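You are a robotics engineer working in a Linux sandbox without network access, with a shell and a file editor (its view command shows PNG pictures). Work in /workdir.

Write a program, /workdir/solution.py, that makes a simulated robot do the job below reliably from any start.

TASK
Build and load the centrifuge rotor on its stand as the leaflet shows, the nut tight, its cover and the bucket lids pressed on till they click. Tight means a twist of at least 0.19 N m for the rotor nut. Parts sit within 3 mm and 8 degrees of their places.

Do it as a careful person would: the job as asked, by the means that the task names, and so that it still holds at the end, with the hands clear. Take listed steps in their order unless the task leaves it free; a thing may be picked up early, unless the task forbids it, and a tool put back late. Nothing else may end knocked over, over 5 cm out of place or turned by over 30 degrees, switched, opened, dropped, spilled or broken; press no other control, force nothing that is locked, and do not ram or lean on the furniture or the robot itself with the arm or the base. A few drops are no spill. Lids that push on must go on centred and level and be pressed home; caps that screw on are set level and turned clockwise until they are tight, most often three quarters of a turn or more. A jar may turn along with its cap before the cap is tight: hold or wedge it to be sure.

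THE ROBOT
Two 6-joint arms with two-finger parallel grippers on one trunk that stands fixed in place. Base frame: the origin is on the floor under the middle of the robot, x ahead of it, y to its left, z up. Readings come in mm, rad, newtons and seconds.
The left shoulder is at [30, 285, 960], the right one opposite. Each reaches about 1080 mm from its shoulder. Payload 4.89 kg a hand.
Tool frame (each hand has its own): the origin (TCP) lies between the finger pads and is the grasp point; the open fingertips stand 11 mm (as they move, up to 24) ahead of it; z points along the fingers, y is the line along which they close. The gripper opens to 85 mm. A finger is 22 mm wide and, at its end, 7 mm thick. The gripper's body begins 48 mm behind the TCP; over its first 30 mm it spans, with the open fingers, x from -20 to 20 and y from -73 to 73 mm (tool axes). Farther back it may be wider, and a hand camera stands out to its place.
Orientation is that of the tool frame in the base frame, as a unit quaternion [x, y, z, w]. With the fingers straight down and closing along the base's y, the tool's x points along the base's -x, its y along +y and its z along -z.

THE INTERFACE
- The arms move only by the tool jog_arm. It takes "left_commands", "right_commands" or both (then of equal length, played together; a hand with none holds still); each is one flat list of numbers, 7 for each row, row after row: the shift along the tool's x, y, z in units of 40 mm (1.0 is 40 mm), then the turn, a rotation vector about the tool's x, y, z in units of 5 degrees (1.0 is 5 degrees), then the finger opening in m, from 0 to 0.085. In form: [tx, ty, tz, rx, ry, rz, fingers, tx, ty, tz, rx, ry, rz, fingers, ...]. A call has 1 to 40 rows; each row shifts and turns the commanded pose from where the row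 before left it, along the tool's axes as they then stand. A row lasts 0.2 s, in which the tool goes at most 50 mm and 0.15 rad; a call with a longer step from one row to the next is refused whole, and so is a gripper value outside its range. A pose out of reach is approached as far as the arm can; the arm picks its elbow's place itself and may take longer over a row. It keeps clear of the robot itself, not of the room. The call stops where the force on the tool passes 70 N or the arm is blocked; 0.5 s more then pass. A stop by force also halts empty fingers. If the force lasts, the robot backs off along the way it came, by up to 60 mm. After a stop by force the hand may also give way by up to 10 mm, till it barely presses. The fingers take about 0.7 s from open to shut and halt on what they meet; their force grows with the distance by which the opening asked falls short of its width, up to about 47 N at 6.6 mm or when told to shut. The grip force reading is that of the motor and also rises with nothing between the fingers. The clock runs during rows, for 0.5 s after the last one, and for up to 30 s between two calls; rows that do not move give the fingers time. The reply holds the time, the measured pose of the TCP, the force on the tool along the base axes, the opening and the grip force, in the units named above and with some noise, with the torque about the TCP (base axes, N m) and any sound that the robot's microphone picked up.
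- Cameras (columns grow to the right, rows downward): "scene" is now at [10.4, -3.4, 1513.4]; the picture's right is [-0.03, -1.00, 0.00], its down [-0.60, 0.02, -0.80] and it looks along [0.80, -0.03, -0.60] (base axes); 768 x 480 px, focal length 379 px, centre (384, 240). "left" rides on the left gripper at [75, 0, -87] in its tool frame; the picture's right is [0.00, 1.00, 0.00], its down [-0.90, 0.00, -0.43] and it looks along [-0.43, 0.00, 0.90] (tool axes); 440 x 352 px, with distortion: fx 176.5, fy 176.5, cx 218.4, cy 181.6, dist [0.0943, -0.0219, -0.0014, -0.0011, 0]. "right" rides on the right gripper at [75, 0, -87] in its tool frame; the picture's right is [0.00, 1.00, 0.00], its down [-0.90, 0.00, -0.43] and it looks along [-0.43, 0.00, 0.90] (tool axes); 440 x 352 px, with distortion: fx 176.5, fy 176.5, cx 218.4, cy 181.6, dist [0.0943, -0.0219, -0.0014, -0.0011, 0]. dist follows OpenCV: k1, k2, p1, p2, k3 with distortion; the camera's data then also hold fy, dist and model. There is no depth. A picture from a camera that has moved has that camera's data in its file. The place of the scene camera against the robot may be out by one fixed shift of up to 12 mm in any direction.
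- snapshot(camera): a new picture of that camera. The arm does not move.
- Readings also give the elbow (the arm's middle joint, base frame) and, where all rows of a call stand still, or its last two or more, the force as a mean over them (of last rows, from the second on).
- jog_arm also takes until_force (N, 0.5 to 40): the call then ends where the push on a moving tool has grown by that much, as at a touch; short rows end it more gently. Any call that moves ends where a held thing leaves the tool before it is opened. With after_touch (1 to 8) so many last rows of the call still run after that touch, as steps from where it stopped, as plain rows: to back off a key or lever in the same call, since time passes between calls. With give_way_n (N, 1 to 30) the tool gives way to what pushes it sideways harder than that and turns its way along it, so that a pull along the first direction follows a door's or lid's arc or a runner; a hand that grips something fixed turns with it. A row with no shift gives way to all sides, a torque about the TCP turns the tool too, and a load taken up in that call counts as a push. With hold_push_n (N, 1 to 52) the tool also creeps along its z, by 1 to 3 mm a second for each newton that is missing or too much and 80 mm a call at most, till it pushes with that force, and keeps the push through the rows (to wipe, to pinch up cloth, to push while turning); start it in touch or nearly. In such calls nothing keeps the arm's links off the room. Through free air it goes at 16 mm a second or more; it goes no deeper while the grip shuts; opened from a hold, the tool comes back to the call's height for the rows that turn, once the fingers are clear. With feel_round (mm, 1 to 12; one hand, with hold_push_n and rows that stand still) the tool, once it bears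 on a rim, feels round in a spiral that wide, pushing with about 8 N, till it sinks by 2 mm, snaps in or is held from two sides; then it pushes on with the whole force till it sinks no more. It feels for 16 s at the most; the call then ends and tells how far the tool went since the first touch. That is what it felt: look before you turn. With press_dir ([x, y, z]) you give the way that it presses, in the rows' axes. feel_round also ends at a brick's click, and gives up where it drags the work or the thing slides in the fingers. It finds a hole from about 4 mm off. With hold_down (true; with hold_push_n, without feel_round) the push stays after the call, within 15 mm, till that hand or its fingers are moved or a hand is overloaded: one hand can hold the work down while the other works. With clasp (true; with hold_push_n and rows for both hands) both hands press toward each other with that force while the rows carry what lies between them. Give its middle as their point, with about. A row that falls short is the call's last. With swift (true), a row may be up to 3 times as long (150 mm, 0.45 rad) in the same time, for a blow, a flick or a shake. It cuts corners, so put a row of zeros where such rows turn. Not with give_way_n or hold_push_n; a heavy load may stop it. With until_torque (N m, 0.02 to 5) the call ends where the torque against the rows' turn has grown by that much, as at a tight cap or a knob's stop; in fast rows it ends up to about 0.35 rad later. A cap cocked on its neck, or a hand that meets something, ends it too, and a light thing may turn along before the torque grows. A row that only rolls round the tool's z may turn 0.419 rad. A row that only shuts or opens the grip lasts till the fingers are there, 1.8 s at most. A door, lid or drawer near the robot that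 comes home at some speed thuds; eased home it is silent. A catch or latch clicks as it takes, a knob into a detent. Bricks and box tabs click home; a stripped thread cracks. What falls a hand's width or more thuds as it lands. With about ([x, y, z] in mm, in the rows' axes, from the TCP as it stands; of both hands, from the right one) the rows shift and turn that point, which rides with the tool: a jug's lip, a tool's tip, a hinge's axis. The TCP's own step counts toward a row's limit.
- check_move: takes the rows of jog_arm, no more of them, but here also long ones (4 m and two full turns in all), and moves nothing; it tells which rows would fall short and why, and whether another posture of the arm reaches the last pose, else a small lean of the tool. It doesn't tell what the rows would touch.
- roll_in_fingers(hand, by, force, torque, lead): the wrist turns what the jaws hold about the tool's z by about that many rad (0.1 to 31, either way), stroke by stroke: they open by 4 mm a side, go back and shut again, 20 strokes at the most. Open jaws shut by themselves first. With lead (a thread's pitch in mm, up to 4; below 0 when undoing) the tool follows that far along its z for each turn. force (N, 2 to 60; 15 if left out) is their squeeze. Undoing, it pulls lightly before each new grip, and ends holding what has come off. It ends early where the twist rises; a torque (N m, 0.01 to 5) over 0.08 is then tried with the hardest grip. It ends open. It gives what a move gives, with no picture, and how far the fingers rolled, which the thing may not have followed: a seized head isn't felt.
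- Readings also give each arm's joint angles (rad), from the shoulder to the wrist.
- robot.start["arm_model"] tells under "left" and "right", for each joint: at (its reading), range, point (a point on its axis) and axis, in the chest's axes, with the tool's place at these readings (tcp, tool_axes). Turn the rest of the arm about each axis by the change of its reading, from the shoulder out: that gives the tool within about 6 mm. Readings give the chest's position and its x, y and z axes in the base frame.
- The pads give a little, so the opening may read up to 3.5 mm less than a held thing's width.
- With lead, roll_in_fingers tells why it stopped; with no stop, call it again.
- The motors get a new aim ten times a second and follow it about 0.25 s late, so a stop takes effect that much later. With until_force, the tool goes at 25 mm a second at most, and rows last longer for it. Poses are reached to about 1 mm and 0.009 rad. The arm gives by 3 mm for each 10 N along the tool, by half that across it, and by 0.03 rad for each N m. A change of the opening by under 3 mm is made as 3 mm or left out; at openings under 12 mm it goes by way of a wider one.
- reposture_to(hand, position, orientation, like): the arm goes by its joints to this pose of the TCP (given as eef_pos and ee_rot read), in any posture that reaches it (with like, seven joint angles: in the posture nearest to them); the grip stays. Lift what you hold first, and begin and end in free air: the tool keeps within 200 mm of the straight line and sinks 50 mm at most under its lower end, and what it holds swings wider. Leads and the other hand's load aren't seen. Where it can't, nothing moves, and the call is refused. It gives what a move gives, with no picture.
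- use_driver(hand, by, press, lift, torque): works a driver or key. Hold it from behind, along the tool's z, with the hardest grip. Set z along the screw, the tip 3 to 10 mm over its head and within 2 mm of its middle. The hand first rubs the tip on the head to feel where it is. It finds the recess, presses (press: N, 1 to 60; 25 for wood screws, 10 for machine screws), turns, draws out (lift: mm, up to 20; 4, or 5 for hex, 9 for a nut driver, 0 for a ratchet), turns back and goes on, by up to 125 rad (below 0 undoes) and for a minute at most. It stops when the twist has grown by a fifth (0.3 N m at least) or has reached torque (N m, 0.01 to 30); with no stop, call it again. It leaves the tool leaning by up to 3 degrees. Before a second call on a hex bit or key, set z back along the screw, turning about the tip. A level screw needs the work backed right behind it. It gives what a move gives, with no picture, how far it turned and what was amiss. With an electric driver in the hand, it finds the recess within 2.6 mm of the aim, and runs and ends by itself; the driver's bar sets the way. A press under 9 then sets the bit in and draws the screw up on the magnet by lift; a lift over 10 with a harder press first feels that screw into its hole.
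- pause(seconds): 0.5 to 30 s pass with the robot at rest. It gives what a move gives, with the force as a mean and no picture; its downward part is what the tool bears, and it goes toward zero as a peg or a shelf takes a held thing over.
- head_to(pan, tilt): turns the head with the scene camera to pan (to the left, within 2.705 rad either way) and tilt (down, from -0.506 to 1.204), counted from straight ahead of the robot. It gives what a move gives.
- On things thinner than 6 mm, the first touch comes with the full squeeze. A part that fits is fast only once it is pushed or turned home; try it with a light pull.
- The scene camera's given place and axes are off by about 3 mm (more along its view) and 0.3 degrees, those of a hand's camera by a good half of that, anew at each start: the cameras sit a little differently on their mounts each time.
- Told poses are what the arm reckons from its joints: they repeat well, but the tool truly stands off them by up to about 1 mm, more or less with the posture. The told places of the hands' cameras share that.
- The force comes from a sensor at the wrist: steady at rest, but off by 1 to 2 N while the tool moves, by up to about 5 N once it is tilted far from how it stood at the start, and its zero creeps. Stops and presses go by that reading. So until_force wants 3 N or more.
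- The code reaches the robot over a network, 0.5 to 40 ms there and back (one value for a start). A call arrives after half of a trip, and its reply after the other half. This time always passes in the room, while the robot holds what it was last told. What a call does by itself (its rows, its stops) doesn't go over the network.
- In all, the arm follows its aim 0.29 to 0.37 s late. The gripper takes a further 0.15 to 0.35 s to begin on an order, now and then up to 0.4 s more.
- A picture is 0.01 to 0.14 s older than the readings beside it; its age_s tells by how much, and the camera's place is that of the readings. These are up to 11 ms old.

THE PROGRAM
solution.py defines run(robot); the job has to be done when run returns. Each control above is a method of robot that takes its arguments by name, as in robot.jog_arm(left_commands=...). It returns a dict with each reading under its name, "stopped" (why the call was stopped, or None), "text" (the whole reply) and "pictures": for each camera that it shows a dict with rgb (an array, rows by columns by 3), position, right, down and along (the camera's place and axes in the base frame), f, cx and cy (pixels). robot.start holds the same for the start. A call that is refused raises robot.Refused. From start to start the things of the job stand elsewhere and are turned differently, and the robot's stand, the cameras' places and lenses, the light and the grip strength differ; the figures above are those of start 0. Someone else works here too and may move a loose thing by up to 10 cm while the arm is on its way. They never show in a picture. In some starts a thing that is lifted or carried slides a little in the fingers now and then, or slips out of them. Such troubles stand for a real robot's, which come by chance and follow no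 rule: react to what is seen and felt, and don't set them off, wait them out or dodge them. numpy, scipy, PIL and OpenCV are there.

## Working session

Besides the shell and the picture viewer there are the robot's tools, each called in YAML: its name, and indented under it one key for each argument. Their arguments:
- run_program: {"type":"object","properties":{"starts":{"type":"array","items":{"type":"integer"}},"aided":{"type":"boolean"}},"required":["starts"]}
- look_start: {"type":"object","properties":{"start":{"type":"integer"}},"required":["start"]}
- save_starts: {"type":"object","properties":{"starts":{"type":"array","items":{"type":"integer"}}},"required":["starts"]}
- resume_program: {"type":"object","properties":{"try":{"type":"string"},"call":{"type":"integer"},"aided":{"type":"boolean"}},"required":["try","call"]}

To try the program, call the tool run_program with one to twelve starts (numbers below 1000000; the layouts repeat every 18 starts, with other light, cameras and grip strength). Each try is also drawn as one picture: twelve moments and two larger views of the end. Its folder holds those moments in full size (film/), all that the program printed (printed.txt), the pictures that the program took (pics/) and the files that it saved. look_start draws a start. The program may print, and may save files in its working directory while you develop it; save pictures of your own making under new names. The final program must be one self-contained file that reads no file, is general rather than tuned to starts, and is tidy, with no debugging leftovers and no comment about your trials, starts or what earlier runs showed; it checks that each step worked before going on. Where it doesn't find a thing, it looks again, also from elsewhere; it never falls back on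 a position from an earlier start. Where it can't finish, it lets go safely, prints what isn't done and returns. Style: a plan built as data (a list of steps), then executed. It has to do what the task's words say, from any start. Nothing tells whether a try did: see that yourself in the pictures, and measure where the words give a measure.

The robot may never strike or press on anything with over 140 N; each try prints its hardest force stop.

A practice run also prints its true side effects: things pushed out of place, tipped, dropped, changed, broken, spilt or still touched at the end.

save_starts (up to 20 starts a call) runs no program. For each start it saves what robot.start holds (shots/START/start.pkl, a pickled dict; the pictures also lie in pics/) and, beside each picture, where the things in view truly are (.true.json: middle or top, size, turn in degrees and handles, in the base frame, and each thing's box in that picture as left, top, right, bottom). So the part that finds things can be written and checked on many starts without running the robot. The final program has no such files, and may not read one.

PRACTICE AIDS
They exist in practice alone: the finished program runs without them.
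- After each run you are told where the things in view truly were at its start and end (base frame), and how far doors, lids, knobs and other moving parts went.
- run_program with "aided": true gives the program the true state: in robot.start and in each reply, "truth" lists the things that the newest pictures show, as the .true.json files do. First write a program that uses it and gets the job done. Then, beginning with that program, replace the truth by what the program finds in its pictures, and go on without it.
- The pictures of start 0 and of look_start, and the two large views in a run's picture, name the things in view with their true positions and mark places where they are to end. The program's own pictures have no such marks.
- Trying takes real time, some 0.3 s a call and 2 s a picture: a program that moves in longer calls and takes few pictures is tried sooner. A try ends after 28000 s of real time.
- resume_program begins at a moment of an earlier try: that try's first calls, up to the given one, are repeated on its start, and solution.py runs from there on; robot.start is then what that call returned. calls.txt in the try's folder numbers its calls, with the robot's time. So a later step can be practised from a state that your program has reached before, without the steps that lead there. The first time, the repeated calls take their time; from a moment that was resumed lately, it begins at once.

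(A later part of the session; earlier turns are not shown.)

run_program:
  starts: [124,125,126,127,128,129,130,131,132,133,134,135]

```text
start 124: the program ran to its end; ended at 1118 s after 444 calls; force stops 0; side effects: none; picture: runs/063_start124/film.png
truly, at the start (base frame, mm): centrifuge rotor middle [740.0, 271.0, 916.0], turned -83.0 degrees; clamp washer middle [654.0, 72.0, 903.0], turned -85.0 degrees; rotor bucket middle [860.0, -139.0, 939.0], turned -120.0 degrees; tube sleeve middle [781.0, -83.0, 923.0], turned -85.0 degrees; crude oil tube middle [886.0, 365.0, 956.0], turned -79.0 degrees; rotor bucket middle [951.0, -201.0, 939.0], turned -82.0 degrees; tube sleeve middle [757.0, -203.0, 923.0], turned -74.0 degrees; crude oil tube middle [897.0, 310.0, 956.0], turned -79.0 degrees; rotor bucket middle [883.0, -291.0, 939.0], turned -81.0 degrees; tube sleeve middle [747.0, -272.0, 923.0], turned -114.0 degrees; crude oil tube middle [907.0, 255.0, 956.0], turned -79.0 degrees; rotor bucket middle [978.0, -315.0, 939.0], turned -125.0 degrees; tube sleeve middle [767.0, -366.0, 923.0], turned -107.0 degrees; crude oil tube middle [918.0, 200.0, 956.0], turned -79.0 degrees; rotor nut middle [684.0, -1.0, 910.0], turned -111.0 degrees; nut cover middle [610.0, -64.0, 906.0], turned -94.0 degrees
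truly, at the end (base frame, mm): centrifuge rotor middle [820.0, 50.0, 982.0], turned -91.0 degrees; clamp washer middle [820.0, 50.0, 1001.0], turned -87.0 degrees; rotor bucket middle [886.0, 49.0, 961.0], turned 179.0 degrees; crude oil tube middle [752.0, 52.0, 979.0], turned -110.0 degrees; rotor bucket middle [754.0, 52.0, 961.0], turned -1.0 degrees; crude oil tube middle [819.0, -18.0, 979.0], turned -69.0 degrees; rotor bucket middle [819.0, -17.0, 961.0], turned -91.0 degrees; tube sleeve middle [819.0, -17.0, 985.0], turned -91.0 degrees; rotor bucket middle [822.0, 115.0, 961.0], turned -91.0 degrees; tube sleeve middle [753.0, 52.0, 985.0], turned -69.0 degrees; rotor nut middle [820.0, 50.0, 1015.0], turned -109.0 degrees; nut cover middle [820.0, 50.0, 1025.0], turned -83.0 degrees; bucket lid middle [886.0, 49.0, 1014.0], turned -52.0 degrees; bucket lid middle [822.0, 115.0, 1014.0], turned -96.0 degrees; bucket lid middle [819.0, -17.0, 1014.0], turned -43.0 degrees; bucket lid middle [754.0, 52.0, 1014.0], turned -62.0 degrees
The rotor is built and loaded.

start 125: the program ran to its end; ended at 1164 s after 461 calls; force stops 0; side effects: none; picture: runs/063_start125/film.png
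truly, at the start (base frame, mm): centrifuge rotor middle [676.0, 283.0, 916.0], turned -87.0 degrees; clamp washer middle [610.0, 138.0, 903.0], turned -95.0 degrees; rotor bucket middle [850.0, -126.0, 939.0], turned -110.0 degrees; tube sleeve middle [688.0, -34.0, 923.0], turned -85.0 degrees; crude oil tube middle [941.0, 393.0, 956.0], turned -108.0 degrees; rotor bucket middle [904.0, -223.0, 939.0], turned -85.0 degrees; tube sleeve middle [712.0, -236.0, 923.0], turned -95.0 degrees; crude oil tube middle [924.0, 340.0, 956.0], turned -108.0 degrees; rotor bucket middle [899.0, -295.0, 939.0], turned -99.0 degrees; tube sleeve middle [800.0, -235.0, 923.0], turned -96.0 degrees; crude oil tube middle [907.0, 286.0, 956.0], turned -108.0 degrees; rotor bucket middle [852.0, -375.0, 939.0], turned -59.0 degrees; tube sleeve middle [693.0, -394.0, 923.0], turned -89.0 degrees; crude oil tube middle [889.0, 233.0, 956.0], turned -108.0 degrees; rotor nut middle [692.0, 85.0, 910.0], turned -77.0 degrees; nut cover middle [628.0, 42.0, 906.0], turned -107.0 degrees
truly, at the end (base frame, mm): centrifuge rotor middle [820.0, 50.0, 982.0], turned -90.0 degrees; clamp washer middle [820.0, 50.0, 1001.0], turned -116.0 degrees; rotor bucket middle [820.0, 116.0, 961.0], turned -91.0 degrees; rotor bucket middle [821.0, -16.0, 961.0], turned -91.0 degrees; tube sleeve middle [821.0, -16.0, 985.0], turned -67.0 degrees; crude oil tube middle [755.0, 52.0, 979.0], turned -130.0 degrees; rotor bucket middle [755.0, 51.0, 961.0], turned 0.0 degrees; rotor bucket middle [886.0, 50.0, 961.0], turned 0.0 degrees; tube sleeve middle [755.0, 51.0, 985.0], turned -25.0 degrees; crude oil tube middle [820.0, -16.0, 979.0], turned -129.0 degrees; rotor nut middle [820.0,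 50.0, 1015.0], turned -82.0 degrees; nut cover middle [820.0, 50.0, 1025.0], turned -107.0 degrees; bucket lid middle [820.0, 116.0, 1014.0], turned -62.0 degrees; bucket lid middle [886.0, 50.0, 1014.0], turned -56.0 degrees; bucket lid middle [821.0, -16.0, 1014.0], turned -75.0 degrees; bucket lid middle [755.0, 51.0, 1014.0], turned -86.0 degrees
washer: the washer is not where it was
The rotor is built and loaded.

start 126: the program ran to its end; ended at 1073 s after 435 calls; force stops 0; side effects: none; picture: runs/063_start126/film.png
truly, at the start (base frame, mm): centrifuge rotor middle [693.0, 324.0, 916.0], turned -81.0 degrees; clamp washer middle [697.0, 80.0, 903.0], turned -97.0 degrees; rotor bucket middle [967.0, -128.0, 939.0], turned -112.0 degrees; tube sleeve middle [868.0, -181.0, 923.0], turned -119.0 degrees; crude oil tube middle [854.0, 449.0, 956.0], turned -67.0 degrees; rotor bucket middle [977.0, -231.0, 939.0], turned -100.0 degrees; tube sleeve middle [789.0, -131.0, 923.0], turned -98.0 degrees; crude oil tube middle [876.0, 397.0, 956.0], turned -67.0 degrees; rotor bucket middle [931.0, -310.0, 939.0], turned -95.0 degrees; tube sleeve middle [823.0, -263.0, 923.0], turned -91.0 degrees; crude oil tube middle [898.0, 346.0, 956.0], turned -67.0 degrees; rotor bucket middle [847.0, -429.0, 939.0], turned -113.0 degrees; tube sleeve middle [746.0, -260.0, 923.0], turned -100.0 degrees; crude oil tube middle [920.0, 295.0, 956.0], turned -67.0 degrees; rotor nut middle [736.0, 168.0, 910.0], turned -83.0 degrees; nut cover middle [717.0, -48.0, 906.0], turned -66.0 degrees
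truly, at the end (base frame, mm): centrifuge rotor middle [820.0, 50.0, 982.0], turned -91.0 degrees; clamp washer middle [820.0, 50.0, 1001.0], turned -107.0 degrees; rotor bucket middle [821.0, 116.0, 961.0], turned -91.0 degrees; tube sleeve middle [817.0, -16.0, 985.0], turned -111.0 degrees; rotor bucket middle [753.0, 51.0, 961.0], turned -1.0 degrees; tube sleeve middle [820.0, 116.0, 985.0], turned -68.0 degrees; crude oil tube middle [817.0, -16.0, 979.0], turned -78.0 degrees; rotor bucket middle [886.0, 49.0, 961.0], turned -1.0 degrees; crude oil tube middle [820.0, 117.0, 979.0], turned -68.0 degrees; rotor bucket middle [818.0, -16.0, 961.0], turned -91.0 degrees; rotor nut middle [820.0, 50.0, 1015.0], turned -82.0 degrees; nut cover middle [820.0, 50.0, 1025.0], turned -66.0 degrees; bucket lid middle [886.0, 49.0, 1014.0], turned -76.0 degrees; bucket lid middle [821.0, 116.0, 1014.0], turned -130.0 degrees; bucket lid middle [753.0, 51.0, 1014.0], turned -70.0 degrees; bucket lid middle [818.0, -16.0, 1014.0], turned -106.0 degrees
cover: the cover is not where it was
The rotor is built and loaded.

start 127: the program ran to its end; ended at 1094 s after 433 calls; force stops 0; side effects: none; picture: runs/063_start127/film.png
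truly, at the start (base frame, mm): centrifuge rotor middle [665.0, 289.0, 916.0], turned -86.0 degrees; clamp washer middle [606.0, 89.0, 903.0], turned -59.0 degrees; rotor bucket middle [880.0, -77.0, 939.0], turned -86.0 degrees; tube sleeve middle [822.0, -144.0, 923.0], turned -67.0 degrees; crude oil tube middle [846.0, 357.0, 956.0], turned -73.0 degrees; rotor bucket middle [877.0, -213.0, 939.0], turned -91.0 degrees; tube sleeve middle [791.0, -206.0, 923.0], turned -90.0 degrees; crude oil tube middle [863.0, 304.0, 956.0], turned -73.0 degrees; rotor bucket middle [973.0, -292.0, 939.0], turned -92.0 degrees; tube sleeve middle [825.0, -283.0, 923.0], turned -83.0 degrees; crude oil tube middle [879.0, 250.0, 956.0], turned -73.0 degrees; rotor bucket middle [929.0, -364.0, 939.0], turned -101.0 degrees; tube sleeve middle [828.0, -427.0, 923.0], turned -93.0 degrees; crude oil tube middle [896.0, 197.0, 956.0], turned -73.0 degrees; rotor nut middle [696.0, 69.0, 910.0], turned -68.0 degrees; nut cover middle [583.0, 11.0, 906.0], turned -92.0 degrees
truly, at the end (base frame, mm): centrifuge rotor middle [820.0, 50.0, 982.0], turned -90.0 degrees; clamp washer middle [820.0, 50.0, 1001.0], turned -51.0 degrees; rotor bucket middle [820.0, 116.0, 961.0], turned -90.0 degrees; crude oil tube middle [752.0, 49.0, 979.0], turned -102.0 degrees; rotor bucket middle [886.0, 50.0, 961.0], turned 0.0 degrees; crude oil tube middle [821.0, -15.0, 979.0], turned -72.0 degrees; rotor bucket middle [754.0, 49.0, 961.0], turned 0.0 degrees; tube sleeve middle [821.0, -15.0, 985.0], turned -67.0 degrees; rotor bucket middle [820.0, -15.0, 961.0], turned -89.0 degrees; tube sleeve middle [753.0, 49.0, 985.0], turned -63.0 degrees; rotor nut middle [820.0, 50.0, 1015.0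], turned -63.0 degrees; nut cover middle [820.0, 50.0, 1025.0], turned -82.0 degrees; bucket lid middle [886.0, 50.0, 1014.0], turned -38.0 degrees; bucket lid middle [820.0, 116.0, 1014.0], turned -86.0 degrees; bucket lid middle [820.0, -15.0, 1014.0], turned -60.0 degrees; bucket lid middle [753.0, 49.0, 1014.0], turned -97.0 degrees
The rotor is built and loaded.

start 128: the program ran to its end; ended at 1153 s after 443 calls; force stops 0; side effects: none; picture: runs/063_start128/film.png
truly, at the start (base frame, mm): centrifuge rotor middle [691.0, 295.0, 916.0], turned -85.0 degrees; clamp washer middle [755.0, 165.0, 903.0], turned -90.0 degrees; rotor bucket middle [928.0, -133.0, 939.0], turned -121.0 degrees; tube sleeve middle [827.0, -141.0, 923.0], turned -84.0 degrees; crude oil tube middle [862.0, 414.0, 956.0], turned -79.0 degrees; rotor bucket middle [854.0, -237.0, 939.0], turned -89.0 degrees; tube sleeve middle [766.0, -184.0, 923.0], turned -93.0 degrees; crude oil tube middle [872.0, 359.0, 956.0], turned -79.0 degrees; rotor bucket middle [977.0, -269.0, 939.0], turned -98.0 degrees; tube sleeve middle [706.0, -313.0, 923.0], turned -111.0 degrees; crude oil tube middle [883.0, 304.0, 956.0], turned -79.0 degrees; rotor bucket middle [860.0, -342.0, 939.0], turned -122.0 degrees; tube sleeve middle [728.0, -413.0, 923.0], turned -103.0 degrees; crude oil tube middle [893.0, 249.0, 956.0], turned -79.0 degrees; rotor nut middle [594.0, 56.0, 910.0], turned -110.0 degrees; nut cover middle [621.0, -84.0, 906.0], turned -89.0 degrees
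truly, at the end (base frame, mm): centrifuge rotor middle [820.0, 50.0, 982.0], turned -90.0 degrees; clamp washer middle [820.0, 50.0, 1001.0], turned -53.0 degrees; rotor bucket middle [820.0, 117.0, 961.0], turned -90.0 degrees; crude oil tube middle [753.0, 49.0, 979.0], turned -109.0 degrees; rotor bucket middle [886.0, 50.0, 961.0], turned -1.0 degrees; tube sleeve middle [818.0, -16.0, 985.0], turned -84.0 degrees; crude oil tube middle [818.0, -16.0, 979.0], turned -80.0 degrees; rotor bucket middle [753.0, 50.0, 961.0], turned 0.0 degrees; rotor bucket middle [819.0, -16.0, 961.0], turned -91.0 degrees; tube sleeve middle [753.0, 49.0, 985.0], turned -65.0 degrees; rotor nut middle [820.0, 50.0, 1015.0], turned -98.0 degrees; nut cover middle [820.0, 50.0, 1025.0], turned -79.0 degrees; bucket lid middle [886.0, 50.0, 1014.0], turned -77.0 degrees; bucket lid middle [820.0, 117.0, 1014.0], turned -78.0 degrees; bucket lid middle [819.0, -16.0, 1014.0], turned -112.0 degrees; bucket lid middle [753.0, 50.0, 1014.0], turned -77.0 degrees
The rotor is built and loaded.

start 129: the program ran to its end; ended at 1264 s after 488 calls; force stops 0; side effects: none; picture: runs/063_start129/film.png
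truly, at the start (base frame, mm): centrifuge rotor middle [710.0, 344.0, 916.0], turned -73.0 degrees; clamp washer middle [686.0, 159.0, 903.0], turned -124.0 degrees; rotor bucket middle [858.0, -100.0, 939.0], turned -106.0 degrees; tube sleeve middle [760.0, -139.0, 923.0], turned -99.0 degrees; crude oil tube middle [864.0, 390.0, 956.0], turned -64.0 degrees; rotor bucket middle [962.0, -198.0, 939.0], turned -69.0 degrees; tube sleeve middle [773.0, -226.0, 923.0], turned -94.0 degrees; crude oil tube middle [888.0, 339.0, 956.0], turned -64.0 degrees; rotor bucket middle [858.0, -215.0, 939.0], turned -107.0 degrees; tube sleeve middle [841.0, -300.0, 923.0], turned -63.0 degrees; crude oil tube middle [913.0, 289.0, 956.0], turned -64.0 degrees; rotor bucket middle [951.0, -410.0, 939.0], turned -122.0 degrees; tube sleeve middle [721.0, -417.0, 923.0], turned -101.0 degrees; crude oil tube middle [937.0, 238.0, 957.0], turned -64.0 degrees; rotor nut middle [647.0, 67.0, 910.0], turned -72.0 degrees; nut cover middle [661.0, -24.0, 906.0], turned -83.0 degrees
truly, at the end (base frame, mm): centrifuge rotor middle [820.0, 50.0, 982.0], turned -90.0 degrees; clamp washer middle [820.0, 50.0, 1001.0], turned -134.0 degrees; rotor bucket middle [886.0, 51.0, 961.0], turned -180.0 degrees; crude oil tube middle [755.0, 49.0, 979.0], turned -93.0 degrees; rotor bucket middle [754.0, 49.0, 961.0], turned 1.0 degrees; tube sleeve middle [820.0, -16.0, 985.0], turned -85.0 degrees; crude oil tube middle [820.0, -16.0, 979.0], turned -75.0 degrees; rotor bucket middle [819.0, 116.0, 961.0], turned -90.0 degrees; rotor bucket middle [820.0, -16.0, 961.0], turned -90.0 degrees; tube sleeve middle [755.0, 49.0, 985.0], turned -71.0 degrees; rotor nut middle [820.0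, 50.0, 1015.0], turned -54.0 degrees; nut cover middle [820.0, 50.0, 1025.0], turned -103.0 degrees; bucket lid middle [819.0, 116.0, 1014.0], turned -100.0 degrees; bucket lid middle [886.0, 51.0, 1014.0], turned -56.0 degrees; bucket lid middle [820.0, -16.0, 1014.0], turned -45.0 degrees; bucket lid middle [754.0, 49.0, 1014.0], turned -65.0 degrees
washer: the washer is not where it was
The rotor is built and loaded.

start 130: the program ran to its end; ended at 1340 s after 508 calls; force stops 0; side effects: none; picture: runs/063_start130/film.png
truly, at the start (base frame, mm): centrifuge rotor middle [717.0, 296.0, 916.0], turned -92.0 degrees; clamp washer middle [745.0, 174.0, 903.0], turned -119.0 degrees; rotor bucket middle [865.0, -117.0, 939.0], turned -62.0 degrees; tube sleeve middle [780.0, -129.0, 923.0], turned -84.0 degrees; crude oil tube middle [941.0, 349.0, 956.0], turned -116.0 degrees; rotor bucket middle [883.0, -206.0, 939.0], turned -88.0 degrees; tube sleeve middle [773.0, -228.0, 923.0], turned -57.0 degrees; crude oil tube middle [917.0, 298.0, 956.0], turned -116.0 degrees; rotor bucket middle [884.0, -290.0, 939.0], turned -90.0 degrees; tube sleeve middle [771.0, -299.0, 923.0], turned -103.0 degrees; crude oil tube middle [893.0, 248.0, 956.0], turned -116.0 degrees; rotor bucket middle [891.0, -426.0, 939.0], turned -93.0 degrees; tube sleeve middle [796.0, -375.0, 923.0], turned -111.0 degrees; crude oil tube middle [869.0, 197.0, 956.0], turned -116.0 degrees; rotor nut middle [638.0, 44.0, 910.0], turned -111.0 degrees; nut cover middle [703.0, 50.0, 906.0], turned -77.0 degrees
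truly, at the end (base frame, mm): centrifuge rotor middle [820.0, 50.0, 982.0], turned -90.0 degrees; clamp washer middle [820.0, 50.0, 1001.0], turned -129.0 degrees; rotor bucket middle [886.0, 50.0, 961.0], turned 0.0 degrees; crude oil tube middle [820.0, -18.0, 979.0], turned -172.0 degrees; rotor bucket middle [820.0, 117.0, 961.0], turned -90.0 degrees; crude oil tube middle [753.0, 50.0, 979.0], turned -134.0 degrees; rotor bucket middle [820.0, -16.0, 961.0], turned -89.0 degrees; tube sleeve middle [820.0, -17.0, 985.0], turned -84.0 degrees; rotor bucket middle [753.0, 50.0, 961.0], turned 1.0 degrees; tube sleeve middle [753.0, 50.0, 985.0], turned -80.0 degrees; rotor nut middle [820.0, 50.0, 1015.0], turned -99.0 degrees; nut cover middle [820.0, 50.0, 1025.0], turned -125.0 degrees; bucket lid middle [886.0, 50.0, 1014.0], turned -79.0 degrees; bucket lid middle [820.0, 117.0, 1014.0], turned -108.0 degrees; bucket lid middle [820.0, -16.0, 1014.0], turned -62.0 degrees; bucket lid middle [753.0, 50.0, 1014.0], turned -89.0 degrees
cover: the cover is not where it was
cover: it has slipped out of the fingers
bucket for fork 0: it has slipped out of the fingers
bucket for fork 3: the fingers missed the bucket
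bucket for fork 3: the bucket is not where it was
The rotor is built and loaded.

start 131: the program ran to its end; ended at 1147 s after 440 calls; force stops 0; side effects: none; picture: runs/063_start131/film.png
truly, at the start (base frame, mm): centrifuge rotor middle [692.0, 346.0, 916.0], turned -95.0 degrees; clamp washer middle [596.0, 53.0, 903.0], turned -58.0 degrees; rotor bucket middle [894.0, -113.0, 939.0], turned -107.0 degrees; tube sleeve middle [761.0, -115.0, 923.0], turned -55.0 degrees; crude oil tube middle [901.0, 452.0, 956.0], turned -112.0 degrees; rotor bucket middle [859.0, -224.0, 939.0], turned -102.0 degrees; tube sleeve middle [750.0, -224.0, 923.0], turned -105.0 degrees; crude oil tube middle [881.0, 399.0, 956.0], turned -112.0 degrees; rotor bucket middle [963.0, -206.0, 939.0], turned -117.0 degrees; tube sleeve middle [760.0, -300.0, 923.0], turned -77.0 degrees; crude oil tube middle [860.0, 347.0, 956.0], turned -112.0 degrees; rotor bucket middle [969.0, -393.0, 939.0], turned -94.0 degrees; tube sleeve middle [766.0, -394.0, 923.0], turned -122.0 degrees; crude oil tube middle [840.0, 295.0, 956.0], turned -112.0 degrees; rotor nut middle [672.0, 179.0, 910.0], turned -62.0 degrees; nut cover middle [628.0, -41.0, 906.0], turned -58.0 degrees
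truly, at the end (base frame, mm): centrifuge rotor middle [820.0, 50.0, 982.0], turned -91.0 degrees; clamp washer middle [820.0, 50.0, 1001.0], turned -53.0 degrees; rotor bucket middle [886.0, 49.0, 961.0], turned 179.0 degrees; crude oil tube middle [753.0, 52.0, 979.0], turned -142.0 degrees; rotor bucket middle [818.0, -15.0, 961.0], turned -90.0 degrees; rotor bucket middle [820.0, 116.0, 961.0], turned -91.0 degrees; tube sleeve middle [818.0, -15.0, 985.0], turned -58.0 degrees; crude oil tube middle [818.0, -15.0, 979.0], turned -132.0 degrees; rotor bucket middle [754.0, 51.0, 961.0], turned -1.0 degrees; tube sleeve middle [753.0, 52.0, 985.0], turned -95.0 degrees; rotor nut middle [820.0, 50.0, 1015.0], turned -72.0 degrees; nut cover middle [820.0, 50.0, 1025.0], turned -48.0 degrees; bucket lid middle [886.0, 49.0, 1014.0], turned -54.0 degrees; bucket lid middle [820.0, 116.0, 1014.0], turned -82.0 degrees; bucket lid middle [818.0, -15.0, 1014.0], turned -118.0 degrees; bucket lid middle [754.0, 51.0, 1014.0], turned -78.0 degrees
bucket for fork 0: the bucket is not where it was
The rotor is built and loaded.

start 132: the program ran to its end; ended at 1101 s after 453 calls; force stops 0; side effects: none; picture: runs/063_start132/film.png
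truly, at the start (base frame, mm): centrifuge rotor middle [697.0, 346.0, 916.0], turned -101.0 degrees; clamp washer middle [670.0, 140.0, 903.0], turned -124.0 degrees; rotor bucket middle [865.0, -95.0, 939.0], turned -57.0 degrees; tube sleeve middle [712.0, -121.0, 923.0], turned -66.0 degrees; crude oil tube middle [932.0, 395.0, 956.0], turned -110.0 degrees; rotor bucket middle [859.0, -190.0, 939.0], turned -101.0 degrees; tube sleeve middle [780.0, -230.0, 923.0], turned -88.0 degrees; crude oil tube middle [913.0, 342.0, 956.0], turned -110.0 degrees; rotor bucket middle [868.0, -278.0, 939.0], turned -101.0 degrees; tube sleeve middle [773.0, -297.0, 923.0], turned -58.0 degrees; crude oil tube middle [895.0, 289.0, 956.0], turned -110.0 degrees; rotor bucket middle [982.0, -385.0, 939.0], turned -106.0 degrees; tube sleeve middle [749.0, -412.0, 923.0], turned -65.0 degrees; crude oil tube middle [876.0, 237.0, 956.0], turned -110.0 degrees; rotor nut middle [594.0, 44.0, 910.0], turned -106.0 degrees; nut cover middle [620.0, -18.0, 906.0], turned -89.0 degrees
truly, at the end (base frame, mm): centrifuge rotor middle [820.0, 50.0, 982.0], turned -91.0 degrees; clamp washer middle [820.0, 50.0, 1001.0], turned -136.0 degrees; rotor bucket middle [887.0, 50.0, 961.0], turned -1.0 degrees; crude oil tube middle [755.0, 53.0, 979.0], turned -140.0 degrees; rotor bucket middle [822.0, 117.0, 961.0], turned -91.0 degrees; crude oil tube middle [818.0, -17.0, 979.0], turned -177.0 degrees; rotor bucket middle [819.0, -16.0, 961.0], turned -91.0 degrees; tube sleeve middle [819.0, -17.0, 985.0], turned -42.0 degrees; rotor bucket middle [755.0, 52.0, 961.0], turned -1.0 degrees; tube sleeve middle [755.0, 52.0, 985.0], turned -24.0 degrees; rotor nut middle [820.0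, 50.0, 1015.0], turned -95.0 degrees; nut cover middle [820.0, 50.0, 1025.0], turned -79.0 degrees; bucket lid middle [887.0, 50.0, 1014.0], turned -88.0 degrees; bucket lid middle [822.0, 117.0, 1014.0], turned -61.0 degrees; bucket lid middle [819.0, -16.0, 1014.0], turned -99.0 degrees; bucket lid middle [755.0, 52.0, 1014.0], turned -22.0 degrees
tube for fork 1: it has slipped out of the fingers
The rotor is built and loaded.

start 133: the program ran to its end; ended at 1190 s after 453 calls; force stops 0; side effects: none; picture: runs/063_start133/film.png
truly, at the start (base frame, mm): centrifuge rotor middle [703.0, 262.0, 916.0], turned -93.0 degrees; clamp washer middle [590.0, 84.0, 903.0], turned -78.0 degrees; rotor bucket middle [876.0, -137.0, 939.0], turned -71.0 degrees; tube sleeve middle [727.0, -136.0, 923.0], turned -84.0 degrees; crude oil tube middle [930.0, 411.0, 956.0], turned -117.0 degrees; rotor bucket middle [892.0, -208.0, 939.0], turned -93.0 degrees; tube sleeve middle [732.0, -220.0, 923.0], turned -81.0 degrees; crude oil tube middle [905.0, 361.0, 956.0], turned -117.0 degrees; rotor bucket middle [861.0, -300.0, 939.0], turned -111.0 degrees; tube sleeve middle [808.0, -210.0, 923.0], turned -84.0 degrees; crude oil tube middle [879.0, 311.0, 956.0], turned -117.0 degrees; rotor bucket middle [957.0, -312.0, 939.0], turned -109.0 degrees; tube sleeve middle [853.0, -397.0, 923.0], turned -127.0 degrees; crude oil tube middle [854.0, 262.0, 956.0], turned -117.0 degrees; rotor nut middle [690.0, -1.0, 910.0], turned -96.0 degrees; nut cover middle [612.0, -22.0, 906.0], turned -53.0 degrees
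truly, at the end (base frame, mm): centrifuge rotor middle [820.0, 51.0, 982.0], turned -90.0 degrees; clamp washer middle [820.0, 50.0, 1001.0], turned -86.0 degrees; rotor bucket middle [886.0, 50.0, 961.0], turned 0.0 degrees; crude oil tube middle [756.0, 50.0, 979.0], turned -147.0 degrees; rotor bucket middle [820.0, 116.0, 961.0], turned -90.0 degrees; tube sleeve middle [755.0, 49.0, 985.0], turned -61.0 degrees; crude oil tube middle [819.0, -14.0, 979.0], turned -167.0 degrees; rotor bucket middle [820.0, -15.0, 961.0], turned -90.0 degrees; rotor bucket middle [755.0, 50.0, 961.0], turned 0.0 degrees; tube sleeve middle [819.0, -15.0, 985.0], turned -93.0 degrees; rotor nut middle [820.0, 50.0, 1015.0], turned -95.0 degrees; nut cover middle [820.0, 50.0, 1025.0], turned -43.0 degrees; bucket lid middle [820.0, 116.0, 1014.0], turned -78.0 degrees; bucket lid middle [886.0, 50.0, 1014.0], turned -84.0 degrees; bucket lid middle [820.0, -15.0, 1014.0], turned -47.0 degrees; bucket lid middle [755.0, 50.0, 1014.0], turned -81.0 degrees
washer: the washer is not where it was
The rotor is built and loaded.

start 134: the program ran to its end; ended at 1059 s after 420 calls; force stops 0; side effects: none; picture: runs/063_start134/film.png
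truly, at the start (base frame, mm): centrifuge rotor middle [700.0, 318.0, 916.0], turned -61.0 degrees; clamp washer middle [641.0, 122.0, 903.0], turned -76.0 degrees; rotor bucket middle [844.0, -120.0, 939.0], turned -121.0 degrees; tube sleeve middle [762.0, -99.0, 923.0], turned -97.0 degrees; crude oil tube middle [929.0, 379.0, 956.0], turned -113.0 degrees; rotor bucket middle [956.0, -228.0, 939.0], turned -87.0 degrees; tube sleeve middle [759.0, -207.0, 923.0], turned -97.0 degrees; crude oil tube middle [907.0, 328.0, 956.0], turned -113.0 degrees; rotor bucket middle [934.0, -309.0, 939.0], turned -91.0 degrees; tube sleeve middle [759.0, -316.0, 923.0], turned -76.0 degrees; crude oil tube middle [885.0, 276.0, 956.0], turned -113.0 degrees; rotor bucket middle [855.0, -397.0, 939.0], turned -67.0 degrees; tube sleeve middle [663.0, -369.0, 923.0], turned -61.0 degrees; crude oil tube middle [863.0, 225.0, 956.0], turned -113.0 degrees; rotor nut middle [605.0, 35.0, 910.0], turned -115.0 degrees; nut cover middle [635.0, -16.0, 906.0], turned -88.0 degrees
truly, at the end (base frame, mm): centrifuge rotor middle [820.0, 50.0, 982.0], turned -90.0 degrees; clamp washer middle [820.0, 50.0, 1001.0], turned -76.0 degrees; rotor bucket middle [886.0, 50.0, 961.0], turned -180.0 degrees; crude oil tube middle [753.0, 52.0, 979.0], turned -143.0 degrees; rotor bucket middle [821.0, 116.0, 961.0], turned -90.0 degrees; crude oil tube middle [819.0, -14.0, 979.0], turned -163.0 degrees; rotor bucket middle [819.0, -15.0, 961.0], turned -90.0 degrees; tube sleeve middle [753.0, 51.0, 985.0], turned -53.0 degrees; rotor bucket middle [753.0, 51.0, 961.0], turned 0.0 degrees; tube sleeve middle [819.0, -15.0, 985.0], turned -28.0 degrees; rotor nut middle [820.0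, 50.0, 1015.0], turned -95.0 degrees; nut cover middle [820.0, 50.0, 1025.0], turned -78.0 degrees; bucket lid middle [886.0, 50.0, 1014.0], turned -86.0 degrees; bucket lid middle [821.0, 116.0, 1014.0], turned -61.0 degrees; bucket lid middle [819.0, -15.0, 1014.0], turned -51.0 degrees; bucket lid middle [753.0, 51.0, 1014.0], turned -52.0 degrees
The rotor is built and loaded.

start 135: the program ran to its end; ended at 1065 s after 433 calls; force stops 0; side effects: none; picture: runs/063_start135/film.png
truly, at the start (base frame, mm): centrifuge rotor middle [686.0, 344.0, 916.0], turned -83.0 degrees; clamp washer middle [633.0, 110.0, 903.0], turned -63.0 degrees; rotor bucket middle [880.0, -126.0, 939.0], turned -111.0 degrees; tube sleeve middle [728.0, -71.0, 923.0], turned -83.0 degrees; crude oil tube middle [869.0, 419.0, 956.0], turned -92.0 degrees; rotor bucket middle [852.0, -205.0, 939.0], turned -101.0 degrees; tube sleeve middle [738.0, -183.0, 923.0], turned -86.0 degrees; crude oil tube middle [867.0, 363.0, 956.0], turned -92.0 degrees; rotor bucket middle [958.0, -267.0, 939.0], turned -120.0 degrees; tube sleeve middle [686.0, -284.0, 923.0], turned -114.0 degrees; crude oil tube middle [865.0, 307.0, 956.0], turned -92.0 degrees; rotor bucket middle [849.0, -345.0, 939.0], turned -127.0 degrees; tube sleeve middle [770.0, -272.0, 923.0], turned -101.0 degrees; crude oil tube middle [863.0, 251.0, 956.0], turned -92.0 degrees; rotor nut middle [696.0, 103.0, 910.0], turned -77.0 degrees; nut cover middle [616.0, 11.0, 906.0], turned -53.0 degrees
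truly, at the end (base frame, mm): centrifuge rotor middle [820.0, 50.0, 982.0], turned -89.0 degrees; clamp washer middle [820.0, 50.0, 1001.0], turned -61.0 degrees; rotor bucket middle [887.0, 51.0, 961.0], turned -179.0 degrees; crude oil tube middle [753.0, 50.0, 979.0], turned -120.0 degrees; rotor bucket middle [821.0, -16.0, 961.0], turned -89.0 degrees; tube sleeve middle [822.0, -17.0, 985.0], turned -75.0 degrees; crude oil tube middle [822.0, -17.0, 979.0], turned -83.0 degrees; rotor bucket middle [818.0, 116.0, 961.0], turned -90.0 degrees; tube sleeve middle [753.0, 50.0, 985.0], turned -94.0 degrees; rotor bucket middle [754.0, 50.0, 961.0], turned -179.0 degrees; rotor nut middle [820.0, 50.0, 1015.0], turned -68.0 degrees; nut cover middle [820.0, 50.0, 1025.0], turned -43.0 degrees; bucket lid middle [887.0, 51.0, 1014.0], turned -87.0 degrees; bucket lid middle [818.0, 116.0, 1014.0], turned -94.0 degrees; bucket lid middle [821.0, -16.0, 1014.0], turned -64.0 degrees; bucket lid middle [754.0, 50.0, 1014.0], turned -83.0 degrees
The rotor is built and loaded.
```

```bash
cd /workdir; cat dev/ends.py; python3 dev/ends.py 063; ls runs/063_start132 runs/063_start132/film | head -40; cat runs/063_start132/printed.txt
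```

```text
"""ends.py RUN : the last film frame of each try, cropped round the bench, and its last hand-camera picture"""
import sys,glob,cv2,numpy as np
ims=[]
for d in sorted(glob.glob('/workdir/runs/%s_*'%sys.argv[1])):
    im=cv2.imread(sorted(glob.glob(d+'/film/*.png'))[-1]); h,w=im.shape[:2]
    c=cv2.resize(im[int(h*.36):int(h*.72),int(w*.27):int(w*.72)],(420,210),interpolation=cv2.INTER_CUBIC)
    cv2.putText(c,d.split('_')[-1],(4,16),0,0.55,(0,0,200),2); ims.append(c)
while len(ims)%3: ims.append(ims[0]*0)
cv2.imwrite('/workdir/tmp/a.png',np.vstack([np.hstack(ims[i:i+3]) for i in range(0,len(ims),3)]))
runs/063_start132:
calls.txt
film
film.png
pics
printed.txt
solution.py

runs/063_start132/film:
00_0s.png
01_24s.png
02_49s.png
03_89s.png
04_124s.png
05_156s.png
06_343s.png
07_426s.png
08_535s.png
09_744s.png
10_925s.png
11_1101s.png
tube for fork 1: it has slipped out of the fingers
The rotor is built and loaded.
```

View /workdir/tmp/a.png

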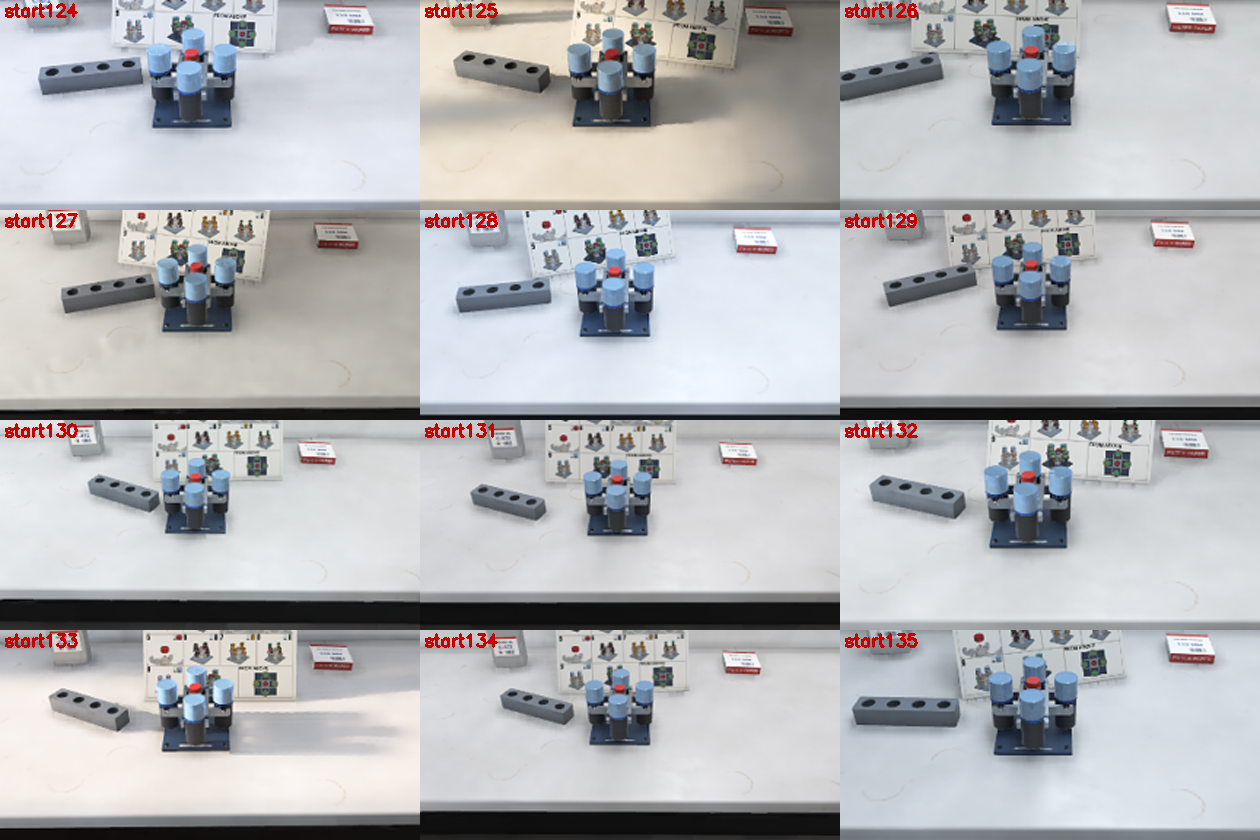

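```bash
cd /workdir && head -5 runs/063_start130/calls.txt | cut -c1-300; grep -n "roll_in" runs/063_start130/calls.txt | cut -c1-400; for d in runs/063_*; do echo $d rolls $(grep -c roll_in $d/calls.txt) twist $(grep -c "twist" $d/calls.txt) snaps $(grep -c snap\  $d/calls.txt) stopped $(grep -ci "left the tool" $d/calls.txt) thud $(grep -c thud $d/calls.txt); done; ls runs/063_start130/pics | head -5; ls runs/063_start130/pics | wc -l
```

```text
1 4.0 s jog_arm
2 7.8 s jog_arm
3 8.9 s head_to
4 8.9 s snapshot
5 16.2 s jog_arm
93:93 296.2 s roll_in_fingers
94:94 362.7 s roll_in_fingers
95:95 398.3 s roll_in_fingers
runs/063_start124 rolls 3 twist 0 snaps 0 stopped 0 thud 0
runs/063_start125 rolls 3 twist 0 snaps 0 stopped 0 thud 0
runs/063_start126 rolls 3 twist 0 snaps 0 stopped 0 thud 0
runs/063_start127 rolls 3 twist 0 snaps 0 stopped 0 thud 0
runs/063_start128 rolls 3 twist 0 snaps 0 stopped 0 thud 0
runs/063_start129 rolls 3 twist 0 snaps 0 stopped 0 thud 0
runs/063_start130 rolls 3 twist 0 snaps 0 stopped 0 thud 0
runs/063_start131 rolls 3 twist 0 snaps 0 stopped 0 thud 0
runs/063_start132 rolls 3 twist 0 snaps 0 stopped 0 thud 0
runs/063_start133 rolls 3 twist 0 snaps 0 stopped 0 thud 0
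runs/063_start134 rolls 3 twist 0 snaps 0 stopped 0 thud 0
runs/063_start135 rolls 3 twist 0 snaps 0 stopped 0 thud 0
000_left.json
000_left.png
000_right.json
000_right.png
000_scene.json
252
```

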